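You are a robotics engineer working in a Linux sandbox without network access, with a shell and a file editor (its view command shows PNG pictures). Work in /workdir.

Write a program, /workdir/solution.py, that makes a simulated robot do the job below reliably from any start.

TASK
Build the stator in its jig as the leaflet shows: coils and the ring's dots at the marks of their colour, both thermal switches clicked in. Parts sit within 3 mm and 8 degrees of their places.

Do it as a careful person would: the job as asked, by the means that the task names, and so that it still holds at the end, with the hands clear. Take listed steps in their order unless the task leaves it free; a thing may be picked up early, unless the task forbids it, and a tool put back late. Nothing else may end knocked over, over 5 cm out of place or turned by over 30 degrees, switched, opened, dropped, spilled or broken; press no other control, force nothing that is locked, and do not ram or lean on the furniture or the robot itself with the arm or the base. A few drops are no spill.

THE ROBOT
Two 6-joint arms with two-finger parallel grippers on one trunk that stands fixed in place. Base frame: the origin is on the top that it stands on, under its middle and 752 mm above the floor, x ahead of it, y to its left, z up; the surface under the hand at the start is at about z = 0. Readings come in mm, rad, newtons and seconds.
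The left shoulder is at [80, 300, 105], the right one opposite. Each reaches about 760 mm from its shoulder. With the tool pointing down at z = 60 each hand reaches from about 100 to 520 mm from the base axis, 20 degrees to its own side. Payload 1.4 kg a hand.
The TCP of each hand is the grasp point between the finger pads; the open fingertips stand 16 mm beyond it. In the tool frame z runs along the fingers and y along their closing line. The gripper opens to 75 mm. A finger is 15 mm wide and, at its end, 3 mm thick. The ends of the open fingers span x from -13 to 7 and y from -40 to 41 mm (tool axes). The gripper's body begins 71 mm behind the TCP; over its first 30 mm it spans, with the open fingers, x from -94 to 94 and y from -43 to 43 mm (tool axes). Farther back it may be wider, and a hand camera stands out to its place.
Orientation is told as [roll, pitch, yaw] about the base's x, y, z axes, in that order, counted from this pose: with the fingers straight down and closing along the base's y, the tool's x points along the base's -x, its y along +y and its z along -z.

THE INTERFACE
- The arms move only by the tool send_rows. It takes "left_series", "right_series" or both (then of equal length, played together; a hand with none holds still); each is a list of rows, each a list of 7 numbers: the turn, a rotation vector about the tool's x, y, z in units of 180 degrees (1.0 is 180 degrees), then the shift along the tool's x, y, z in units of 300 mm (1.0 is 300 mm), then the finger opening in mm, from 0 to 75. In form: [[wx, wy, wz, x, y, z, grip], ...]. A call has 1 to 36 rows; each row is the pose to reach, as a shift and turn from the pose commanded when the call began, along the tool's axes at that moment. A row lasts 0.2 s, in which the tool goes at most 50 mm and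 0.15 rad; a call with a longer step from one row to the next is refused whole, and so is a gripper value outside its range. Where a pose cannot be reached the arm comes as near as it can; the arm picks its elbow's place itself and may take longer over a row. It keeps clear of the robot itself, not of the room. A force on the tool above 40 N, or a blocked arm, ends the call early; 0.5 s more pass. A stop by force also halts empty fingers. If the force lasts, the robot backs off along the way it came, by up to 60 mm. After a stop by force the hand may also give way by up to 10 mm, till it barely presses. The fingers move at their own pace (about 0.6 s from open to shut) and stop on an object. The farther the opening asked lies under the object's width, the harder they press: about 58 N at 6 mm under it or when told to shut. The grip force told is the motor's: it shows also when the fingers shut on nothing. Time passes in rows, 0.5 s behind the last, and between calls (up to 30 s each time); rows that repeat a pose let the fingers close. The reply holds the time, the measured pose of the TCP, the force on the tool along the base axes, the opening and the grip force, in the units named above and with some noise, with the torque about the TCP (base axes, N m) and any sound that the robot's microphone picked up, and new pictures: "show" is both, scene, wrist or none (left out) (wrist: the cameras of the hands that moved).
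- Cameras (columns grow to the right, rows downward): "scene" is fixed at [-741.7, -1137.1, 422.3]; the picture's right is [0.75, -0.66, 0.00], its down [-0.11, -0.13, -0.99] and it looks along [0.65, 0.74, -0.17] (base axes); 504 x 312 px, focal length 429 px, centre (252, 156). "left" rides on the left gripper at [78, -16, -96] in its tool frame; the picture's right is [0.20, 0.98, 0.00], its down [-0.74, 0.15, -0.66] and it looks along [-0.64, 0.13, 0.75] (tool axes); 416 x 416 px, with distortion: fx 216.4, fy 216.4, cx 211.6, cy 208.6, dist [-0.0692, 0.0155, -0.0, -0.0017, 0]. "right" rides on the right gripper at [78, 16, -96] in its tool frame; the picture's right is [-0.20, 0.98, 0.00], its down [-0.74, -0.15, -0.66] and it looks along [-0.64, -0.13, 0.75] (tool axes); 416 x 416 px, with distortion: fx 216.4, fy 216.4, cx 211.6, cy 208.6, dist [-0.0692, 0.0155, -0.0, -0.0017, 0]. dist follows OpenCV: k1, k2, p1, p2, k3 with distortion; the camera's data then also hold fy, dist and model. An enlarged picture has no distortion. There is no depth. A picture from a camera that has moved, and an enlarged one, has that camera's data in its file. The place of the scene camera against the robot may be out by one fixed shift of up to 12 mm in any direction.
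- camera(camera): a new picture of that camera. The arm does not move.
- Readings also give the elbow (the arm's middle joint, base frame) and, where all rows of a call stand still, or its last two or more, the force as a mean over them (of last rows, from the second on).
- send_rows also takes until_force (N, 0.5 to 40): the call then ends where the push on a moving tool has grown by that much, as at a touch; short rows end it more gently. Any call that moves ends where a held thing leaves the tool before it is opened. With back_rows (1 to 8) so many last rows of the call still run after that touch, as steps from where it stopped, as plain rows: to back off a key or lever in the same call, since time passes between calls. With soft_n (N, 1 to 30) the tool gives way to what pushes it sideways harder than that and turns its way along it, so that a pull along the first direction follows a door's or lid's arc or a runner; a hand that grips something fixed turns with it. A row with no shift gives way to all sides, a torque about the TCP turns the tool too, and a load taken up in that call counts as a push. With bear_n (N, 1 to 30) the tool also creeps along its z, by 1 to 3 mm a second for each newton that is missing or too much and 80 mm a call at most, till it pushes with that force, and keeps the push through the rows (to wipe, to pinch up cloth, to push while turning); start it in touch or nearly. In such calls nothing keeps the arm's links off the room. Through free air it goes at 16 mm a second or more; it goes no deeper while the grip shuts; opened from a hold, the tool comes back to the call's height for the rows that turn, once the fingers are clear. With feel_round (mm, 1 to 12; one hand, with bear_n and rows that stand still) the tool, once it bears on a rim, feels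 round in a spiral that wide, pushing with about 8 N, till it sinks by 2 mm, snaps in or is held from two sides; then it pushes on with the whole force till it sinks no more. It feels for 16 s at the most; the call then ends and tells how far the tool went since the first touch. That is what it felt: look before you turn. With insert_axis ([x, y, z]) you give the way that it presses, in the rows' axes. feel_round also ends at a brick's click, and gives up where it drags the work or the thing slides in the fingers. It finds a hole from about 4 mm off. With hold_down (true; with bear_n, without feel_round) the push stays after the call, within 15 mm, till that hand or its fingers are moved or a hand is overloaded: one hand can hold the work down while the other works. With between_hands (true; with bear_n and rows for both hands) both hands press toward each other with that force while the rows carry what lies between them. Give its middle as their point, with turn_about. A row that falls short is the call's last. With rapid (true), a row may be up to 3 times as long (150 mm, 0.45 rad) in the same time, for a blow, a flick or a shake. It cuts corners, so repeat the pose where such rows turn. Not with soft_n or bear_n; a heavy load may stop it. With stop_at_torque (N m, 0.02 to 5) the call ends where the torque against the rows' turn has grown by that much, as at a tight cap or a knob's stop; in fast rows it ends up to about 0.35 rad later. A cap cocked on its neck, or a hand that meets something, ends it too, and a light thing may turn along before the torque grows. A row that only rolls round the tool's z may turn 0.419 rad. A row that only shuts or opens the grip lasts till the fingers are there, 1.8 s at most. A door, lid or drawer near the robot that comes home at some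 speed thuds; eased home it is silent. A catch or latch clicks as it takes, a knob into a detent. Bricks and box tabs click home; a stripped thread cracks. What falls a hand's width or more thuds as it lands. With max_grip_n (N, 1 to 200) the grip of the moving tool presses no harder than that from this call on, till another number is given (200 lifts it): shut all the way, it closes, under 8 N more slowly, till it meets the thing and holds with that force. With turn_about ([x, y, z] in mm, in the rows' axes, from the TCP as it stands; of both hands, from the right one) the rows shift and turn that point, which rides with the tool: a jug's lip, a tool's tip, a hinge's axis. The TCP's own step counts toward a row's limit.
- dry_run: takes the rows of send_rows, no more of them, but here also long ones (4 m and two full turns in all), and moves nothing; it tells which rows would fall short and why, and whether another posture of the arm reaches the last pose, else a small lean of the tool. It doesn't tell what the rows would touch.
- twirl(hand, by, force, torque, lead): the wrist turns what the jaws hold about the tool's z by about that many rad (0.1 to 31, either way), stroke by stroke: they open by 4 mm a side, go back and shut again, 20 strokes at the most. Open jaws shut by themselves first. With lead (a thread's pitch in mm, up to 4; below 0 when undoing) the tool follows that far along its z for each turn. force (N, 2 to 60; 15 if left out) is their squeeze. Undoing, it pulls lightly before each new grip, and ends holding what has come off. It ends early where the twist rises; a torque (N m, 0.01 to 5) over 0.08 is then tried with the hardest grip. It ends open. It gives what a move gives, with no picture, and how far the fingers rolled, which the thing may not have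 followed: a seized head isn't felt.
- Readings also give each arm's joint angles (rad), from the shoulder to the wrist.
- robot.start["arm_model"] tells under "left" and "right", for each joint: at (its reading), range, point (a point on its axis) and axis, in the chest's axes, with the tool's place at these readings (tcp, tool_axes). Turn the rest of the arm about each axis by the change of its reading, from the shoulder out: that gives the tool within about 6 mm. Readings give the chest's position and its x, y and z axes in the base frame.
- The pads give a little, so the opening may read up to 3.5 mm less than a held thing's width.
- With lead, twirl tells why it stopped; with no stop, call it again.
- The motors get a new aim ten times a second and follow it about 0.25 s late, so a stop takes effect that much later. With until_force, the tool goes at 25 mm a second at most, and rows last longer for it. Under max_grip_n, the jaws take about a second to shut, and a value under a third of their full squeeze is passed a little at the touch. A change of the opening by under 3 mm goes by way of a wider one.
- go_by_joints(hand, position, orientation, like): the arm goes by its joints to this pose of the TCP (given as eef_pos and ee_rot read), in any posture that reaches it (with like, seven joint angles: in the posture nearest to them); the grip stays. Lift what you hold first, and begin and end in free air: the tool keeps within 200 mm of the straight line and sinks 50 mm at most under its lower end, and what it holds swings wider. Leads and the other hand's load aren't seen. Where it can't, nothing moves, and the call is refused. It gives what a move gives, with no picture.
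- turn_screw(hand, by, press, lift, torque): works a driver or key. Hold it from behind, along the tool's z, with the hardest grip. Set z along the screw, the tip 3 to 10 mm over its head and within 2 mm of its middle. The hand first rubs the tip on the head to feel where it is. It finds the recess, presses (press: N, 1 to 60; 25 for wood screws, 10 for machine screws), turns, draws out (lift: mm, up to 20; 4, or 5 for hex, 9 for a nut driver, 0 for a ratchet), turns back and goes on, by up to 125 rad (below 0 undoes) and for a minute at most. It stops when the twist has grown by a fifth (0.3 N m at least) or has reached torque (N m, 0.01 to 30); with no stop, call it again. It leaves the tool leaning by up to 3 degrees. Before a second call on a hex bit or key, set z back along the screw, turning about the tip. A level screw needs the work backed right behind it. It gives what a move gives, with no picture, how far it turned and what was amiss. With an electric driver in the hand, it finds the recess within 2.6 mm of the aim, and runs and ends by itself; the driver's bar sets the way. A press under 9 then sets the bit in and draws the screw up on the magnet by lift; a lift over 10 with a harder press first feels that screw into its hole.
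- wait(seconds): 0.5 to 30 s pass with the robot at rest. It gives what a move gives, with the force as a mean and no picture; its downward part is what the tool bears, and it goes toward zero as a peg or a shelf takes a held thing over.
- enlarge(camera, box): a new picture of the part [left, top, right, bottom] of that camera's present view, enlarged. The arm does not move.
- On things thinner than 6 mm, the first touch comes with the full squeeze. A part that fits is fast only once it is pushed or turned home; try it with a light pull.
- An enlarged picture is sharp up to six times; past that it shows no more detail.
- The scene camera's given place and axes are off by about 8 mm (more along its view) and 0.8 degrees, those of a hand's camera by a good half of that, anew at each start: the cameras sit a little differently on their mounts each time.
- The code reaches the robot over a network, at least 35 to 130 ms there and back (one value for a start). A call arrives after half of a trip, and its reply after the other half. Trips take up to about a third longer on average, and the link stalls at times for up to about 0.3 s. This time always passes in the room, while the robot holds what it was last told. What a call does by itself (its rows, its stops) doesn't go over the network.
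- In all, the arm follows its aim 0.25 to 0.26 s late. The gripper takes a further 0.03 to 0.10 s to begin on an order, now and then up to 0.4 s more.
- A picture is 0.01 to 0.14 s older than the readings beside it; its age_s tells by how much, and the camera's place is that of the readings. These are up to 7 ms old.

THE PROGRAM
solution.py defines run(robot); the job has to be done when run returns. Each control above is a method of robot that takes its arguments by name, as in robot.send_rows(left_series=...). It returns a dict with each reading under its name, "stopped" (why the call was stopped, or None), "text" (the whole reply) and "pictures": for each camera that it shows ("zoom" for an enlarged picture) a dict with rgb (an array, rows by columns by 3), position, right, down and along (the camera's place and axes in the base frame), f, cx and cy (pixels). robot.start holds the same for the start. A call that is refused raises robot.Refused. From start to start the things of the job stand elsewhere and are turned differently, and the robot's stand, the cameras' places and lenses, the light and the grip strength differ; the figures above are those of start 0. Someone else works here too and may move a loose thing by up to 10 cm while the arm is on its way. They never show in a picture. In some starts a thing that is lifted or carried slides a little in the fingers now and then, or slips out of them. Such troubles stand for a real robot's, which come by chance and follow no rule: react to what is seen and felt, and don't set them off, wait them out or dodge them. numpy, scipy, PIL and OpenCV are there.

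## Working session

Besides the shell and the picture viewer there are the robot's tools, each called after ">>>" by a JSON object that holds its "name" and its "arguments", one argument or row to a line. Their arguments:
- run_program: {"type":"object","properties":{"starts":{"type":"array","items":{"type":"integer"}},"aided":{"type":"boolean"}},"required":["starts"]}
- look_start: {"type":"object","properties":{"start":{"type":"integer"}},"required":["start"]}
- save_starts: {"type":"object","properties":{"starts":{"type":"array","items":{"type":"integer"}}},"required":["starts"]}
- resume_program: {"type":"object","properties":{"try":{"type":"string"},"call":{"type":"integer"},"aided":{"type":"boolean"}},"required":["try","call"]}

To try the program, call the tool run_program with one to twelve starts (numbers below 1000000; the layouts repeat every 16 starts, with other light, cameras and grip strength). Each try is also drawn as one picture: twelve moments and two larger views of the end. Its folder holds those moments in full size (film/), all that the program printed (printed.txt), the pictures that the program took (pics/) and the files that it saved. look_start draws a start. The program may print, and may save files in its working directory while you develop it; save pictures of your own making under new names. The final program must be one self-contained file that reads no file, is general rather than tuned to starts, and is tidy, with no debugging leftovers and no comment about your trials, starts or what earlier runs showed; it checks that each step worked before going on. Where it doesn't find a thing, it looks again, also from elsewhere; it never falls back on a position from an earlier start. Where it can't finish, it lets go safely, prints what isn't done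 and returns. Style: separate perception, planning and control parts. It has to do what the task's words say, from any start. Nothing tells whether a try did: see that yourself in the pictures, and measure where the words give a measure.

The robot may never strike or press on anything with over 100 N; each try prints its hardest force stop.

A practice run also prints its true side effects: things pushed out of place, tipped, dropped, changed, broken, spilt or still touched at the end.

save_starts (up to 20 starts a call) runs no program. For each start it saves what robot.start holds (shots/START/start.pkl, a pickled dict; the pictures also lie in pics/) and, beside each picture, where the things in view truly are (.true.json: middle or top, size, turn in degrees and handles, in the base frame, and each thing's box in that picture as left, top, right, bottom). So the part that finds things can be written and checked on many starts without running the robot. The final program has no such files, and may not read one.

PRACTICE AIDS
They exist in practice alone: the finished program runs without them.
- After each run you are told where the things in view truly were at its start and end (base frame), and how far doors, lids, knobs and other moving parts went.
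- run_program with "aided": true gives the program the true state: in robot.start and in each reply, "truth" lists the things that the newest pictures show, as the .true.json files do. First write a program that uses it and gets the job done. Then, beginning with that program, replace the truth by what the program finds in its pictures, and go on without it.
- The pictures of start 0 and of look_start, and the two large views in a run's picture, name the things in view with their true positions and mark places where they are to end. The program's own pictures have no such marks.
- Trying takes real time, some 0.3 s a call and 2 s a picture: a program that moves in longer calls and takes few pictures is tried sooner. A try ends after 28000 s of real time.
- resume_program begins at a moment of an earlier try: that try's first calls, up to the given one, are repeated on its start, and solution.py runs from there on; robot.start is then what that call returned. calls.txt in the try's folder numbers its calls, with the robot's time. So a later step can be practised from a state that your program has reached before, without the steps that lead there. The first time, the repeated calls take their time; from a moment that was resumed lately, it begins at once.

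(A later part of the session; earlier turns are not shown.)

```bash
cd /workdir && ls && wc -l src/*.py && cat mk.sh && cat dev/ed.py && cat dev/x8.py && cat dev/tail0.py
```

```text
__pycache__
dev
mk.sh
mont.py
pics
runs
shots
solution.py
src
src_030
src_031
src_041
src_043
start0
   105 src/a_geometry.py
   211 src/b_shapes.py
   158 src/c_arm.py
   549 src/d_perception.py
   555 src/e_planning.py
   172 src/f_control.py
   657 src/g_job.py
  2407 total
#!/bin/sh
cd /workdir; cat src/[a-h]_*.py dev/rec.py dev/tail0.py "$@" > solution.py; python3 -m py_compile solution.py
import re
def sub(f,a,b):
    f='/workdir/src/'+f;s=open(f).read();assert s.count(a)==1,(f,s.count(a),a);open(f,'w').write(s.replace(a,b))
def redef(f,name,text,indent=''):
    """replace a def/class (at that indent) by text"""
    f='/workdir/src/'+f;s=open(f).read()
    m=re.search(r'^%s(def|class) %s\b.*\n(?:(?:%s[ ].*)?\n)*'%(indent,name,indent),s,re.M);assert m,name
    old=m.group(0);tail='\n'*(len(old)-len(old.rstrip('\n')))
    open(f,'w').write(s[:m.start()]+(text.strip('\n')+tail if text else '')+s[m.end():])
def add(f,text):
    f='/workdir/src/'+f;s=open(f).read();open(f,'w').write(s.rstrip('\n')+'\n\n'+('' if text.lstrip('\n').startswith(' ') else '\n')+text.strip('\n')+'\n\n\n')
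import traceback
build=run
def run(robot):
    robot=Log(robot)
    for n in ('locate','search_edges','fit_edges','locate_anyhow','locate_over_seat'): record(n,lambda:robot.n)
    try: build(robot)
    except Exception as e:
        print(traceback.format_exc());_print('CRASH',robot.n,repr(e)[:200])
    _print(open('out.txt').read().strip().split('\n')[-1][:100])
import pickle, time, os, sys
np.set_printoptions(precision=2,suppress=True,linewidth=200)
class Log:
    def __init__(s,robot): s.r=robot; s.start=robot.start; s.log=[]; s.Refused=robot.Refused; s.n=0
    def __getattr__(s,n):
        def f(**k):
            s.n+=1; r=getattr(s.r,n)(**k); extra=[l for l in r['text'].split('\n') if not l.startswith(('t:','left','right','chest','hardest','stops so')) or 'out of reach' in l] if n in('send_rows','go_by_joints','wait') else []
            if extra: print('TEXT',s.n,extra,[q for q in r if q not in s.start and 'joints allow' not in q])
            return r
        return f
_fit=fit_edges;DBG=[]
def overlay(picture,scene,count,text=''):
    im=np.clip(picture.rgb[...,::-1]*1.2,0,255).astype(np.uint8).copy()
    if count:
        for u in visible_edges(picture,scene,count)[1]: cv2.circle(im,tuple((u*16).round().astype(int).tolist()),11,(0,255,0),-1,cv2.LINE_AA,4)
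    cv2.putText(im,text,(3,14),0,0.5,(0,255,255),1)
    return im
def dump(cell,name):
    b=cell.bench
    S=dict(busy=cell.busy,jig=b.jig,marks=b.marks,rack=b.rack and b.rack[1],leaflet=b.leaflet and (b.leaflet[0].corners,b.leaflet[1]),
      parts=[{k:v for k,v in p.__dict__.items() if k not in('body','sort')} for p in b.parts],losses=b.losses,
      loads={s:a.load and (b.parts.index(a.load.part),a.load.grip.__dict__,a.load.slip) for s,a in cell.arms.items()},
      arms={s:({k:v for k,v in a.__dict__.items() if k not in('robot','model','reply','load','pressed')},a.model.__dict__,{k:v for k,v in a.reply.items() if k!='pictures'}) for s,a in cell.arms.items()})
    pickle.dump(S,open(name,'wb'))
def restore(robot,name):
    S=pickle.load(open(name,'rb'));cell=Cell.__new__(Cell);b=cell.bench=Bench();cell.arms={};cell.busy=S.get('busy',set(SIDES))
    b.losses=S.get('losses',[]);b.jig,b.marks=S['jig'],S['marks'];b.rack=None if S['rack'] is None else (RACK,S['rack'])
    b.leaflet=S['leaflet'] and (Body([(S['leaflet'][0],'white',0)]),S['leaflet'][1])
    for d in S['parts']:
        p=Part(d['kind'],cell.body_of(d['kind']),d['pose']);p.__dict__.update(d);b.parts.append(p)
    for s,(d,m,r) in S['arms'].items():
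        a=cell.arms[s]=Arm.__new__(Arm);a.pressed=None;a.trim,a.arrivals=np.array([-.1,0,-.27,-.1,0,-.1])*DEG*(1 if s=='left' else np.array([0,0,1,0,0,0])),5;a.__dict__.update(d);a.robot=robot;a.reply=r;a.model=ArmModel.__new__(ArmModel);a.model.__dict__.update(m)
        l=S.get('loads',{}).get(s);a.load=l and Load(b.parts[l[0]],Grip(**{k:v for k,v in l[1].items() if k!='key'}),l[2] if l[2].ndim==2 else from_twist(l[2]))
    return cell
_print=print
def print(*a):
    with open('out.txt','a') as f: _print(*[round(float(x),2) if isinstance(x,(float,np.floating)) else x for x in a],file=f)
def tw(p): return to_twist(p)*(1,1,1,57.3,57.3,57.3)
ARRIVALS=[]

def CHECKPOINT(cell,tag):
    n=cell.arms['left'].robot.n;dump(cell,'state%d.pkl'%n);print('#',n,tag,round(time.process_time()),round(time.time()-T0));pickle.dump(ARRIVALS,open('arrivals.pkl','wb'))
T0=time.time()

def MISHAP(cell,kind,f):
    n=cell.arms['left'].robot.n;dump(cell,'state%d.pkl'%n);_print(n,kind,str(f)[:90],[(s[0],a.tool[:3,3].round()) for s,a in cell.arms.items() if s in cell.busy])
    global _BAD;_BAD=_BAD+1 if 'nowhere' in str(f) or 'no way' in str(f) else _BAD
    if _BAD>2: raise SystemError('dev abort')
_BAD=0
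```

```bash
cd /workdir && cat src/g_job.py
```

```text
# ======================================================================================
# The job
# ======================================================================================

NUDGES = twist_grid(np.arange(-6, 6.1), np.arange(-6, 6.1), 0, 0, 0, np.arange(-6, 6.1, 2) * DEG)
FROM_VIEW_TO_VIEW = certainty(.3, .3, .2, .001, .001, .002)  # how well the camera's steps are known
PRESS = (.3, .6, 1, 1, 1, 1, 1, 1, 1)  # the share of the full push, row by row
SNUG = [(.2, 4), (.4, 4), (.6, 4), (.8, 4), *[(1, 4)] * 5, (.7, 5), (.5, 6), *[(.3, 7)] * 4]  # the share of the pull, and the push


class Cell:
    """The robot at its bench: moves the arms about and keeps the picture of the bench up to date."""

    def __init__(self, robot):
        self.arms = {side: Arm(robot, side) for side in SIDES}
        self.bench = Bench()
        self.busy = set(SIDES)  # the arms that are not parked

    @property
    def models(self):
        return {side: arm.model for side, arm in self.arms.items()}

    @property
    def arms_in_turn(self):
        return sorted(self.arms.values(), key=lambda arm: arm.side not in self.busy)

    def body_of(self, kind):
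        return {'yoke': YOKE, 'wedge': WEDGE, 'switch': SWITCH, 'ring': ring_body(self.bench.marks), **COILS}[kind]

    # ---- Getting about ----

    def travel(self, arm, goal, opening=None, shake=0.0):
        """Takes an arm to some joint angles, once the other one is out of the way."""
        for side in self.busy - {arm.side}:
            self.park(self.arms[side])
        self.busy.add(arm.side)
        self._follow_route(arm, goal, opening, shake)

    def park(self, arm):
        if arm.side in self.busy:
            self._follow_route(arm, overlook(arm.model, self.bench.parking(arm.side), PARKING_RADIUS))
            self.busy.remove(arm.side)

    def _follow_route(self, arm, goal, opening=None, shake=0.0):
        waypoints = route(arm.model, self.bench, arm.joints, goal, max(opening or 0, arm.width), arm.load)
        if waypoints is None:
            raise Failure('no free way')
        if opening is not None and opening > arm.width + 3 and lowest(hand_scene(arm.tool, 0)) < self.bench.ceiling() - 8:
            arm.go(waypoints[:3])
            waypoints = waypoints[2:] or waypoints[-1:]
        arm.go(waypoints, opening, shake)

    def visit(self, arm, stations):
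        """Takes the open hand to each of some joint angles that it can get to, and yields there."""
        for joints in stations:
            try:
                self.travel(arm, joints, 75)
            except Failure as failure:
                print(' visit', failure)  #dbg
                continue
            yield

    # ---- Finding things ----

    def set_up(self):
        """Finds the jig and the leaflet, and calibrates both arms."""
        bench, sweep, sightings = self.bench, [], []

        def repose():
            for arm, picture in sweep:
                arm.pose_picture(picture)
            return [picture for _, picture in sweep]

        def sight(arm, picture):
            found = find_jig(picture, (bench.jig, bench.marks))
            if found:
                sightings.append((arm.side, picture.joints, picture.lead, inverse(picture.pose) @ found[1], found[3]))
                bench.jig = calibrate(self.models, sightings, bench.jig)

        for arm in self.arms.values():
            pictures = []
            for bearing, opening in ((-5, 75), (-50, 40), (-32, 75), (-15, 20), (20, 60)):
                arm.go([overlook(arm.model, SIDES[arm.side] * bearing * DEG, 170)], opening)
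                pictures.append(arm.look())
            arm.balance = white_balance([picture.data for picture in pictures])
            for picture in pictures:
                picture.rgb *= arm.balance
            arm.model.mount = fit_mount(pictures, arm.model.mount)
            sweep += [(arm, picture) for picture in pictures]
        bench.leaflet = find_leaflet(repose())
        finds = [find_jig(picture) for picture in repose()]
        for radius, arm, bearing in itertools.product((300, 400), self.arms.values(), (-50, -25, 0)):
            joints = overlook(arm.model, SIDES[arm.side] * bearing * DEG, radius)
            for _ in self.visit(arm, [joints] if not any(finds) and is_roomy(arm.model, bench, joints, 25) else []):
                sweep.append((arm, arm.look()))
                finds.append(find_jig(sweep[-1][1]))
        if not any(finds):
            raise Failure('the jig is nowhere to be seen')
        _, pose, bench.marks, _ = max(filter(None, finds), key=lambda entry: entry[0])
        bench.jig, self.busy = shift(pose[0, 3], pose[1, 3], PLATE_TOP) @ turn(Z, heading(pose)), set(SIDES)
        for arm, picture in sweep:
            repose()
            sight(arm, picture)
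        bench.leaflet = find_leaflet(repose())
        for arm in self.arms.values():
            for _ in self.visit(arm, calibration_poses(arm.model, bench, 10)):
                sight(arm, arm.look(bench.jig[:3, 3], 230))
        bench.leaflet = find_leaflet(repose())
        print('jig', bench.jig[:3, 3], heading(bench.jig) / DEG, ''.join(s[0][0] for s in sightings), bench.leaflet and bench.leaflet[1][:3, 3])  #dbg

    def clues(self, arm, kinds):
        """What the arm's view hints at, by dark outlines and by the colours of some kinds: (kind, point, heading or None)."""
        bench, picture = self.bench, arm.look()
        known = bench.low_things() + bench.tall_things(arm.side) + picture.hand
        outlines = [clue for clue in dark_outlines(picture, picture.hand) if cast(known, picture.eye, unit(clue[1] - picture.eye)[None])[3][0] < 0]
        return [clue for clue in outlines + colour_patches(picture, known, kinds) if apart(clue[1], bench.jig[:3, 3]) < WORK_RADIUS]

    def identify(self, arm, kind, point, angle):
        """Looks for a kind of thing that stands near a point: its pose, and how sure that is."""
        if kind == 'rack':
            bodies, size = [(RACK, np.eye(4))] + [(WEDGE, slot) for slot in RACK_SLOTS], 340
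            poses, span, shown = [turn(Z, angle + k * 2.5 * DEG) for k in range(-3, 4)], 55, 1.0
        else:
            bodies, size = [(self.body_of(kind), np.eye(4))], 2 * self.body_of(kind).radius + 50
            poses, span, shown = sort_of(kind).resting_poses(0, 7.5 if kind == 'yoke' else 12), 27, 0.5
        pose, sureness = locate(arm.look(point, size), bodies, poses, point, span, self.bench.low_things(), shown)
        print(kind, point, pose[:3, 3], round(heading(pose) / DEG), round(sureness, 2))  #dbg
        return pose, sureness

    def take_stock(self, arm):
        """Notes the rack and the standing parts that show in the arm's view; goes nearer to what is doubtful."""
        bench, clues, doubts = self.bench, self.clues(arm, {*COLOURS, 'ring', 'switch'}), []
        eye, count = (arm.tool @ arm.model.mount)[:3, 3], len(bench.parts)

        def is_news(kind, point):
            fresh = [(part.body, part.pose) for part in bench.parts[count:]]
            return ((bench.rack is None if kind == 'rack' else kind in bench.missing() - {'wedge'})
                    and cast(fresh, eye, unit(point - eye)[None])[3][0] < 0
                    and all(apart(point, part.centre) > 25 for part in bench.parts) and apart(point, bench.jig[:3, 3]) > 90)

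        def note(kind, pose):
            if kind == 'rack':
                bench.rack = RACK, pose
                bench.parts += [Part('wedge', WEDGE, pose @ slot) for slot in RACK_SLOTS]
            elif all(apart(pose[:3, 3], part.pose[:3, 3]) > 15 for part in bench.parts):
                bench.parts.append(Part(kind, self.body_of(kind), pose))

        for kind, point, angle in clues:
            if is_news(kind, point):
                pose, sureness = self.identify(arm, kind, point, angle)
                if sureness > (0.88 if kind == 'rack' else 0.55):
                    note(kind, pose)
                elif sureness > 0.2:
                    doubts.append((kind, point, pose))
        for kind, point, pose in doubts:
            if is_news(kind, point):
                place = np.r_[pose[:2, 3], point[2]]
                for _ in self.visit(arm, itertools.islice(viewpoints(arm.model, bench, place, 300 if kind == 'rack' else 220), 1)):
                    pose, sureness = self.identify(arm, kind, place, heading(pose))
                    if sureness > 0.47:
                        note(kind, pose)

    def rounds(self, is_needed):
        """Takes the arms over the bench, first near and then far, for as long as that is needed; yields each at each station."""
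        for stations in ([(-5, 170), (35, 170), (35, 330), (0, 330), (-35, 330), (-45, 170), (-80, 170)],
                         [(75, 170), (120, 160), (-120, 160), (-160, 160), (-65, 300), (-20, 430), (15, 430)]):
            for arm in self.arms_in_turn:
                for bearing, radius in stations:
                    joints = overlook(arm.model, SIDES[arm.side] * bearing * DEG, radius)
                    if is_needed() and is_roomy(arm.model, self.bench, joints):
                        yield from (arm for _ in self.visit(arm, [joints]))

    def survey(self):
        for arm in self.rounds(self.bench.missing):
            self.take_stock(arm)

    def examine(self, arm, kind, point):
        """Looks from two sides for a part that may lie anyhow near a point, or have fallen into a seat; notes it."""
        bench, body, sort = self.bench, self.body_of(kind), sort_of(kind)
        for arm in sorted(self.arms.values(), key=lambda other: other is not arm):
            stations = list(itertools.islice(viewpoints(arm.model, bench, point, 210, (0.9, -0.9, 0, 1.6, -1.6)), 2))
            if len(stations) == 2:
                break
        span = max(40, body.radius)
        pictures = [arm.look(point, 2 * (body.radius + span) + 10) for _ in self.visit(arm, stations)]
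        if len(pictures) < 2:
            return
        seats = [seat for seat in bench.seats(kind) if apart(seat[:3, 3], point) < 40]
        resting = [pose for index in range(len(sort.rests)) for pose in sort.resting_poses(index, 12)]
        most_tilt = np.pi if len(sort.rests) > 1 else 55 * DEG
        low, tall = bench.low_things(), bench.tall_things(arm.side)
        pose, sureness = max([locate_anyhow(pictures, body, resting, most_tilt, point, span, low, tall)]
                             + [locate_over_seat(pictures, body, seat, sort.rim + 2, low) for seat in seats],
                             key=lambda entry: entry[1])
        print(' examine', kind, point, sureness, pose is not None and (apply(pose, body.centre), pose[2, :3], heading(pose) / DEG), arm.robot.n)  #dbg
        if sureness > 0.45:
            part = Part(kind, body, by_its_nose(pictures, pose) if kind == 'wedge' else pose)
            for seat in seats:
                error = to_twist(inverse(seat) @ pose)
                if np.hypot(*error[:2]) < 2.5 and error[2] < sort.rim - 3 and np.linalg.norm(error[3:]) < 6 * DEG:
                    part.pose, part.seated = seat, True
            bench.parts.append(part)

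    def search(self, kind):
        """Looks for the parts that have gone astray, first round the point where the last one was."""
        bench, examined = self.bench, []
        spot = bench.losses[-1][1] if bench.losses else bench.jig[:3, 3]

        def wanted():
            return bench.missing() & {kind, *(lost for lost, _ in bench.losses)}

        def follow_clues(arm):
            clues = sorted(self.clues(arm, wanted()), key=lambda clue: apart(clue[1], spot))
            for lost, point, _ in [clue for clue in clues if clue[0] in wanted()][:4]:
                is_known = any(part.kind == lost and np.linalg.norm(point - part.centre) < part.body.radius for part in bench.parts[count:])
                if lost in wanted() and not is_known and all(lost != other or apart(point, place) > 20 for other, place in examined):
                    examined.append((lost, point))
                    self.examine(arm, lost, point)

        count, checked = len(bench.parts), set()
        for arm in self.arms_in_turn:
            stations = itertools.islice(viewpoints(arm.model, bench, spot * (1, 1, 0), 290), 3)
            for _ in self.visit(arm, (joints for joints in stations if wanted())):
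                for part in [part for part in bench.parts[:count] if not part.seated and apart(part.centre, spot) < 120]:
                    if part not in checked and self.is_in_view(arm, part):
                        checked.add(part)
                        part.information = None
                        if not self.inspect(arm, part):
                            bench.strike_off(part)
                            count -= 1
                follow_clues(arm)
                if kind in wanted() and bench.is_over_jig(spot) and None not in checked:
                    checked.add(None)
                    self.examine(arm, kind, min([spot] + [apply(seat, self.body_of(kind).centre) for seat in bench.seats(kind)],
                                                key=lambda point: apart(point, spot) + 60 * (point is spot)))
        for arm in self.rounds(wanted):
            follow_clues(arm)
        bench.losses = [loss for loss in bench.losses if loss[0] in bench.missing()]
        if kind in bench.missing():
            raise Failure('it is nowhere to be seen')

    # ---- Measuring ----

    def is_in_view(self, arm, part):
        tool = arm.tool
        lens = Picture(arm.lens, tool @ arm.model.mount, 1)
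        return colour_agreement(lens, [(part.body, part.pose)], hand_scene(tool, arm.width) + self.bench.low_things(part))[1] > 0.65

    def inspect(self, arm, part):
        """Corrects the pose of a loose part by one more view from nearby; tells whether it was there."""
        picture, origin = arm.look(part.centre, 2 * part.body.radius + 30), shift(*part.centre)
        view = picture, origin, [(part.body, inverse(origin) @ part.pose)], picture.hand + self.bench.low_things(part)
        if part.information is None:
            prior = certainty(.9, .9, .35, .0015, .0015, .014) if part.rests_level else certainty(.9, .9, .9, .01, .01, .014)
            motion, information, share = search_edges(view, NUDGES, prior, 0.001)
        else:
            motion, information, share = fit_edges([view], part.information, (2.5, 1.2, 0.8, 0.6))
        print(' inspect', round(share, 2), tw(motion))  #dbg
        if share > 0.5:
            part.pose = origin @ motion @ inverse(origin) @ part.pose
            part.information = loosened(information, FROM_VIEW_TO_VIEW)
        return share > 0.5

    def find_again(self, arm, part):
        """Makes sure of a loose part's pose; one that is not there is struck off."""
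        if self.inspect(arm, part):
            return
        picture = arm.look(part.centre, 2 * part.body.radius + 50)
        poses = [turn(Z, angle * DEG) @ part.pose for angle in range(0, 360, 12)]
        pose, sureness = locate(picture, [(part.body, np.eye(4))], poses, part.centre, 17, self.bench.low_things(part))
< truncated lines 271-344 >
...AD)) @ tool_at(0) @ shift(*PAD))
            print(' at grip', tw(from_twist(slip)))  #dbg
            if (abs(slip[:3]) < (3, 2.5, 2.2)).all() or not tries_left:
                break
            aim += 0.3 * slip[:3]
            arm.go([arm.joints_for(tool_at(0) @ shift(*aim))])
        is_low = part.pose[2, 2] < 0.5 and lowest(hand_scene(tool_at(0), opening)) < lowest([(part.body, part.pose)]) + 2
        if grip.is_sideways and is_low or grip in COLLAR_GRIPS:  # little to hold it by: the fingertips go down till they touch
            arm.bear(arm.joints_for(tool_at(0) @ shift(*aim)), FINGERTIP * Z, [-force * Z for force in (1, 2, 2, 2, 2)], 0.5)
            slip = to_twist(inverse(arm.tool @ shift(*PAD)) @ tool_at(0) @ shift(*PAD))
            print(' touched', tw(from_twist(slip)))  #dbg
        arm.set_fingers(0)
        if arm.is_empty or abs(arm.width - grip.width) > 3.5:
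            print(' width', arm.width)  #dbg
            arm.set_fingers(opening)
            arm.draw_back(30)
            raise Failure('no grip')
        start, arm.load = arm.tool, Load(part, grip, from_twist(slip * (1, 0, 1, 0, 1, 0)))  # the pads have squared it up
        arm.pressed, part.seated, part.confirmed, part.clicked = part, False, False, False
        arm.go([arm.joints_for(shift(z=z) @ start) for z in (0, 0, 5, 10, 15, 20, 30)])
        self.check_hold(arm)

    def let_go(self, arm, pose):
        """Opens the fingers round a part that has been brought to a pose, and draws back."""
        part, width = arm.load.part, arm.load.grip.width
        part.pose, part.tolls, arm.load = pose, {}, None
        arm.play([arm.joints] * 2)
        arm.set_fingers(widest_opening(self.bench, part, arm.tool, width))
        if part.seated or part.rests_level:
            arm.draw_back(30)
        else:
            self.bench.strike_off(part)
            arm.slide(arm.tool, arm.tool @ BACKING_OUT, 5)

    def put_down(self, arm, goal):
        """Sets the part in the fingers on the bench."""
        def tool_at(lift):
            return shift(z=lift) @ pose @ inverse(load.pose)

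        load, pose, centre = arm.load, goal, apply(goal, arm.load.part.body.centre)
        self.travel(arm, arm.joints_for(tool_at(65)))
        picture = arm.look()
        if not is_vacant(picture, centre, load.part.body.radius, picture.hand + [(load.part.body, picture.tool @ load.pose)]):
            self.bench.clutter.append((Body([(prism(circle(25, 8), 0, 60), 'bench', 0)]), shift(*centre[:2])))
            raise Failure('the place is taken')
        arm.go([arm.joints_for(tool_at(z)) for z in (45, 22)], shake=1.6)
        self.check_hold(arm)
        pose = eased(goal, load)
        foot = apply(load.pose @ inverse(pose), centre * (1, 1, 0))
        arm.slide(tool_at(22), tool_at(1), 5, foot)
        arm.bear(arm.joints_for(tool_at(0), foot), foot, [-force * Z for force in (0, 1, 2, 3, 3, 3, 3)], 0.5)
        print(' down', tw(inverse(goal) @ arm.tool @ load.pose))  #dbg
        self.let_go(arm, goal)

    def abandon(self, arm):
        """Lowers the part in the fingers onto whatever lies below, and lets go."""
        with contextlib.suppress(Failure):
            arm.slide(arm.tool, shift(z=-free_fall(self.bench, arm.tool, arm.load)) @ arm.tool, 5)
        self.let_go(arm, arm.tool @ arm.load.pose)

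    def tamp(self, part, proud):
        """Presses on a seated part, which stands so many mm proud, with shut fingers; returns the arm."""
        side, grip = pressing_way(self.models, self.bench, part)
        arm, tool = self.arms[side], part.pose @ grip.tool
        tool = shift(z=min(highest([(part.body, part.pose)]), apply(tool, PAD)[2] + 9) - lowest(hand_scene(tool, 0)[:2])) @ tool
        self.travel(arm, arm.joints_for(shift(z=proud + 15) @ tool), 0, 1.6)
        world, arm.pressed = self.register(arm)[0], part
        arm.slide(shift(z=proud + 15) @ world @ tool, shift(z=1) @ world @ tool, 4)
        arm.bear(arm.joints_for(world @ tool), FINGERTIP * Z, [-1.3 * part.sort.push * share * Z for share in PRESS], 0.5)
        arm.go([arm.joints_for(shift(z=z) @ tool) for z in (0, 5, 12, 22, proud + 22)])
        arm.set_fingers(40)
        return arm


class Insertion:
    """Threads the part that an arm holds into a seat, down to a height above it at which it is let go."""

    def __init__(self, cell, arm, seat, release_height):
        self.cell, self.arm, self.part, self.sort = cell, arm, arm.load.part, arm.load.part.sort
        self.guide = cell.bench.guide(self.part.kind)
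        self.from_guide = inverse(self.guide.pose) @ seat if self.guide else seat
        self.seat, self.release_height, self.toe = seat, release_height, np.zeros(3)
        self.aim, self.sightings = np.zeros(3), (1.2 / (0.3 + 0.25 * self.sort.weight)) ** 2

    @property
    def place(self):
        """The seat in the world as known."""
        return self.guide.pose @ self.from_guide if self.guide else self.from_guide

    def tool_at(self, pose):
        return self.seat @ shift(*self.aim) @ pose @ inverse(self.arm.load.pose)

    def joints_at(self, pose):
        return self.arm.joints_for(self.tool_at(pose), apply(self.arm.load.pose, self.toe))

    def slide(self, start, goal, pace):
        self.arm.slide(self.tool_at(start), self.tool_at(goal), pace, apply(self.arm.load.pose, self.toe))

    def offset(self, look=False):
        """Where the toe is, from its place in the seat."""
        tool = self.arm.tool
        if look:
            world, tool = self.cell.register(self.arm, self.guide)
            self.seat = world @ self.place
        pose = inverse(self.seat) @ tool @ self.arm.load.pose
        print('  offset', look, apply(pose, self.toe) - self.toe, tw(pose)[3:], self.arm.reply[self.arm.side + '_contact_force'])  #dbg
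        return apply(pose, self.toe) - self.toe

    def bear(self, joints, forces, dither=0.0):
        self.arm.bear(joints, apply(self.arm.load.pose, self.toe), np.array(forces) @ self.seat[:3, :3].T, dither)

    def is_lined_up(self, pose):
        """Looks how far the toe hangs from a pose, and learns from that unless it rests on something."""
        error = self.offset(look=True) - apply(pose, self.toe) + self.toe
        if error[2] < 3:
            self.sightings += 1
            self.aim -= np.clip(error, -5, 5) / self.sightings
        return error[2] >= 3 or np.hypot(*error[:2]) < 1.8

    def shove(self):
        """Slides the part over the rim that it rests on toward its hole, till it sinks or has passed it."""
        start, joints = self.offset(look=True), self.arm.joints
        way = unit(-start * (1, 1, 0))
        for force in np.arange(1.0, 4.7, 0.4):
            self.bear(joints, [(force - less) * way - 5 * Z for less in (0.3, 0.2, 0.1, 0, 0)], 0.7)
            now = self.offset()
            if now[2] < start[2] - 1.8 or now @ way > 1.2 + 0.6 * force:
                break

    def enter(self, pose, entry):
        """From a pose above the seat, sets the part on the rim and gets its toe into the hole."""
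        above = shift(z=3.5) @ entry
        self.slide(pose, above, 6)
        for _ in range(2):
            if self.is_lined_up(above):
                break
            self.arm.go([self.joints_at(above)], shake=1.6)
        self.bear(self.joints_at(entry), [-force * Z for force in (0, 1, 2, 3, 4, 4)])
        if self.offset()[2] > self.sort.rim - 2:
            self.shove()
        if self.sort.snug:
            pull = -self.sort.snug * unit(np.r_[self.sort.slack, 0])
            self.bear(self.joints_at(entry), [share * pull - force * Z for share, force in SNUG], 0.7)

    def press_home(self):
        """Pushes the part onto its seat; a switch, once it is surely in its socket, ever harder till it clicks."""
        for push in (0.25, 1, 1.25, 1.5) if self.part.kind == 'switch' else (1,):
            self.bear(self.joints_at(np.eye(4)), [-self.sort.push * push * share * Z for share in PRESS], 0.8)
            if self.part.clicked or self.offset()[2] > 4:
                break
        if self.part.kind == 'switch' and not self.part.clicked:
            self.cell.check_hold(self.arm, may_have_turned=True)

    def descend(self):
        """Slides the part down its hole; tells whether it got there."""
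        def is_home():
            return self.part.clicked or goal == self.release_height and self.offset()[2] < goal + max(2.5, self.sort.rim / 8)

        jams = 0
        while jams < 2 and (lift := self.offset()[2]) < self.sort.rim + 8:
            goal = max(self.release_height, lift - 14)
            self.slide(shift(z=lift), shift(z=goal), 4)
            if goal == 0:
                self.press_home()
            if not is_home() and (goal == self.release_height or self.offset()[2] > goal + 3.5):
                jams += 1
                self.cell.check_hold(self.arm)
                if jams < 2 and not is_home():
                    self.shove()
            if is_home():
                return True
        return False

    def run(self):
        """Leaves the part in its seat."""
        cell, arm = self.cell, self.arm
        pose = shift(z=max(cell.bench.ceiling(self.part) - self.seat[2, 3] - 6, self.sort.rim + 6))
        cell.travel(arm, self.joints_at(pose), shake=1.6)
        for attempt in range(4):
            self.toe, entry = self.sort.entry((-1) ** attempt)
            self.is_lined_up(pose)
            cell.check_hold(arm, may_have_turned=attempt > 0)
            self.enter(pose, entry)
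            if self.descend():
                self.part.seated = True
                return cell.let_go(arm, self.place)
            self.slide(shift(z=self.offset()[2]), pose, 8)
        raise Failure('it does not go in')


def confirm(cell, part):
    """Looks whether a part sits in its seat, and presses it down if it stands proud or has not clicked."""
    def measured(arm):
        if apart(arm.tool[:3, 3], part.centre) < 60 and (error := cell.seat_error(arm, part)) is not None:
            return error
        for arm in cell.arms_in_turn:
            for _ in cell.visit(arm, itertools.islice(viewpoints(arm.model, cell.bench, part.centre, 170), 3)):
                if (error := cell.seat_error(arm, part)) is not None:
                    return error
        cell.bench.strike_off(part)
        raise Failure('it is not in its seat')

    error = measured(cell.arms_in_turn[0])
    for _ in range(2):
        if error[2] > 2 or part.kind == 'switch' and not part.clicked:
            error = measured(cell.tamp(part, max(0, error[2])))
    if np.linalg.norm(error[:3]) > 3 or part.kind == 'switch' and not part.clicked and error[2] > 0.7:
        part.pose, part.seated = part.pose @ from_twist(error), False
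        raise Failure('it does not sit right')
    part.confirmed = True


def free_hands(cell):
    """After a mishap, leaves the arms with empty fingers."""
    for arm in cell.arms.values():
        if arm.load and arm.is_empty:
            arm.load.part.pose = arm.tool @ arm.load.pose
            cell.bench.strike_off(arm.load.part)
            arm.load = None
        if arm.load:
            arm.load.parkings += 1
            goal = parking_pose(arm.model, cell.bench, arm.load) if arm.load.parkings <= 3 else None
            if goal is None:
                cell.abandon(arm)
            else:
                cell.put_down(arm, goal)


def dislodge(cell, kind):
    """Moves a part that lies hemmed in to a free place."""
    part = max(cell.bench.loose(kind), key=lambda part: cell.bench.is_over_jig(part.centre))
    way = rescue(cell.models, cell.bench, part)
    if way is None:
        cell.bench.strike_off(part)
        raise Failure('there is no way to carry it')
    side, grip, skewed = way
    print('== rescue', kind, side, part.centre, (part.pose @ grip.tool)[2, :3], grip.width, tw(skewed), cell.arms[side].robot.n)  #dbg
    part.pose = part.twins[0]
    cell.pick(cell.arms[side], part, grip, skewed)
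    free_hands(cell)


def carry(cell, kind):
    """Takes one part of a kind to its seat, or to where it can be gripped anew."""
    move = next_move(cell.models, cell.bench, kind)
    if move is None:
        return dislodge(cell, kind)
    arm, part = cell.arms[move.side], move.part
    print('==', kind, move.side, move.cost, move.is_final, move.lift, move.part.centre, (move.start @ move.grip.tool)[2, :3], move.grip.width, arm.robot.n)  #dbg
    part.pose = move.start
    cell.pick(arm, part, move.grip)
    if move.is_final:
        Insertion(cell, arm, move.goal, move.lift).run()
    else:
        cell.put_down(arm, move.goal)


def unfinished(bench):
    """The kinds of which some part is not known to sit right, in the leaflet's order."""
    return [kind for kind, count in WANTED.items() if sum(part.confirmed for part in bench.seated(kind)) < count]


def assemble(cell):
    """Takes one step after another till all parts sit right, or till too many steps in a row bring no progress."""
    bench, most_seated, idle_steps = cell.bench, 0, 0
    while unfinished(bench):
        kind = unfinished(bench)[0]
        try:
            free_hands(cell)
            doubtful = [part for part in bench.seated(kind) if not part.confirmed]
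            if doubtful:
                confirm(cell, doubtful[0])
                CHECKPOINT(cell, 'done ' + kind)  #dbg
            elif kind in bench.missing():
                cell.search(kind)
            else:
                carry(cell, kind)
        except Failure as failure:
            print(f'{kind}: {failure}')
            MISHAP(cell, kind, failure)  #dbg
            idle_steps += 1
        seated = sum(part.confirmed for part in bench.parts)
        most_seated, idle_steps = max(most_seated, seated), 0 if seated > most_seated else idle_steps + 1
        if idle_steps > 24:
            raise Failure(f'a {kind} could not be found, reached or fitted')


def withdraw(cell):
    """Sets down whatever the fingers hold and takes both arms away from the work."""
    for step in [functools.partial(free_hands, cell)] + [functools.partial(cell.park, arm) for arm in cell.arms_in_turn]:
        for _ in range(5):
            try:
                step()
                break
            except Failure as failure:
                print(f'withdrawing: {failure}')


def run(robot):
    cell = Cell(robot)
    try:
        cell.set_up()
        cell.survey()
        CHECKPOINT(cell, 'survey ' + str(cell.bench.missing()))  #dbg
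        assemble(cell)
        for part in cell.bench.seated('ring') + cell.bench.seated('switch'):  # a last look, after all pressing
            part.confirmed = False
        assemble(cell)
    except Failure as failure:
        print(f'giving up: {failure}')
        MISHAP(cell, 'END', failure)  #dbg
    withdraw(cell)
    left_over = unfinished(cell.bench)
    print('not done: ' + ', '.join(left_over) if left_over else 'the stator is built')
```

```bash
cd /workdir && sed -n 268,348p src/g_job.py
```

```text
        picture = arm.look(part.centre, 2 * part.body.radius + 50)
        poses = [turn(Z, angle * DEG) @ part.pose for angle in range(0, 360, 12)]
        pose, sureness = locate(picture, [(part.body, np.eye(4))], poses, part.centre, 17, self.bench.low_things(part))
        print(' again', round(sureness, 2), tw(inverse(part.pose) @ pose))  #dbg
        if sureness < 0.55:
            self.bench.strike_off(part)
            raise Failure('it is not where it was')
        part.pose = pose
        raise Failure('it has shifted')

    def check_hold(self, arm, may_have_turned=False):
        """Measures how the part lies in the fingers."""
        load, body = arm.load, arm.load.part.body
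        picture = arm.look(apply(arm.tool @ load.pose, body.centre), 2 * body.radius + 25)
        view = picture, picture.tool @ shift(*PAD), [(body, shift(*-PAD) @ load.pose)], picture.hand + self.bench.low_things(load.part)
        load.slip = find_slip(view, may_have_turned) @ load.slip
        print(' hold', tw(load.slip), 'width', arm.width)  #dbg

    def register(self, arm, guide=None):
        """Looks at the jig and corrects the pose of a part that is seated in it.

        Returns the motion from the world as known to the world as this view has it, and the tool's pose.
        """
        def fit(movers, others):
            view = picture, bench.jig, [(body, inverse(bench.jig) @ pose) for body, pose in movers], hand + others
            motion, _, share = fit_edges([view], certainty(2, 2, 1, .003, .003, .01), (3, 1.5, 0.8, 0.6))
            print('   world', round(share, 2), tw(motion))  #dbg
            return bench.jig @ motion @ inverse(bench.jig) if share > 0.5 else None

        bench, picture = self.bench, arm.look(self.bench.jig[:3, 3], 200)
        hand = picture.hand + ([(arm.load.part.body, picture.tool @ arm.load.pose)] if arm.load else [])
        jig, seated = bench.fixed()[:1], [(part.body, part.pose) for part in bench.parts if part.seated]
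        world = fit(jig, seated)
        if world is None:  # from low down no mark shows: go by what is seated
            world = fit(seated, jig) if seated else None
            return np.eye(4) if world is None else world, picture.tool
        if guide:
            others = hand + [(body, world @ pose) for body, pose in bench.low_things(guide, arm.load.part)]
            view = picture, world @ guide.pose, [(guide.body, np.eye(4))], others
            motion, _, share = fit_edges([view], certainty(1, 1, .2, 1e-4, 1e-4, .02), (1.5, 0.8, 0.6))
            print('   guide', round(share, 2), tw(motion))  #dbg
            if share > 0.55:
                guide.pose = guide.pose @ shift(motion[0, 3], motion[1, 3]) @ turn(Z, heading(motion))
            elif 0 < share < 0.4:
                guide.confirmed = False
        return world, picture.tool

    def seat_error(self, arm, part):
        """How a part in the arm's view sits, as a twist from its seat; None if it does not show there."""
        world, _ = self.register(arm)
        others = [(body, world @ pose) for body, pose in self.bench.low_things(part)]
        picture = arm.look(part.centre + 8 * Z, 2 * part.body.radius + 40)
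        lifts = twist_grid(0, 0, np.arange(-1, min(part.sort.rim + 6, 36), 0.5), 0, 0, 0)
        motion, _, share = search_edges((picture, world @ part.pose, [(part.body, np.eye(4))], picture.hand + others), lifts,
                                        certainty(.5, .5, 3, .01, .01, .02))
        print(' seated', round(share, 2), tw(motion), np.array(colour_agreement(picture, [(part.body, world @ part.pose @ motion)], picture.hand + others)))  #dbg
        return to_twist(motion) if share > 0.45 else None

    # ---- Handling ----

    def pick(self, arm, part, grip, skewed=np.eye(4)):
        """Grips a part and lifts it a little; the hand may come skewed against the grip."""
        def tool_at(distance):
            return drawn_back(part.pose @ grip.tool @ skewed, distance)

        opening, part.information = grip.width + 11, None
        part.tolls[arm.side, grip.key] = part.tolls.get((arm.side, grip.key), 0) + 2
        above = max(8, highest([(part.body, part.pose)]) + 10 - lowest(hand_scene(tool_at(0), opening)[:2]))
        self.travel(arm, arm.joints_for(tool_at(above + 10)), opening)
        self.find_again(arm, part)
        arm.go([arm.joints_for(tool_at(above))], shake=2)
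        self.find_again(arm, part)
        arm.slide(tool_at(above), tool_at(0), 5)
        aim = np.zeros(3)
        for tries_left in (3, 2, 1, 0):
            self.inspect(arm, part)
            slip = to_twist(inverse(arm.tool @ shift(*PAD)) @ tool_at(0) @ shift(*PAD))
            print(' at grip', tw(from_twist(slip)))  #dbg
            if (abs(slip[:3]) < (3, 2.5, 2.2)).all() or not tries_left:
                break
            aim += 0.3 * slip[:3]
```

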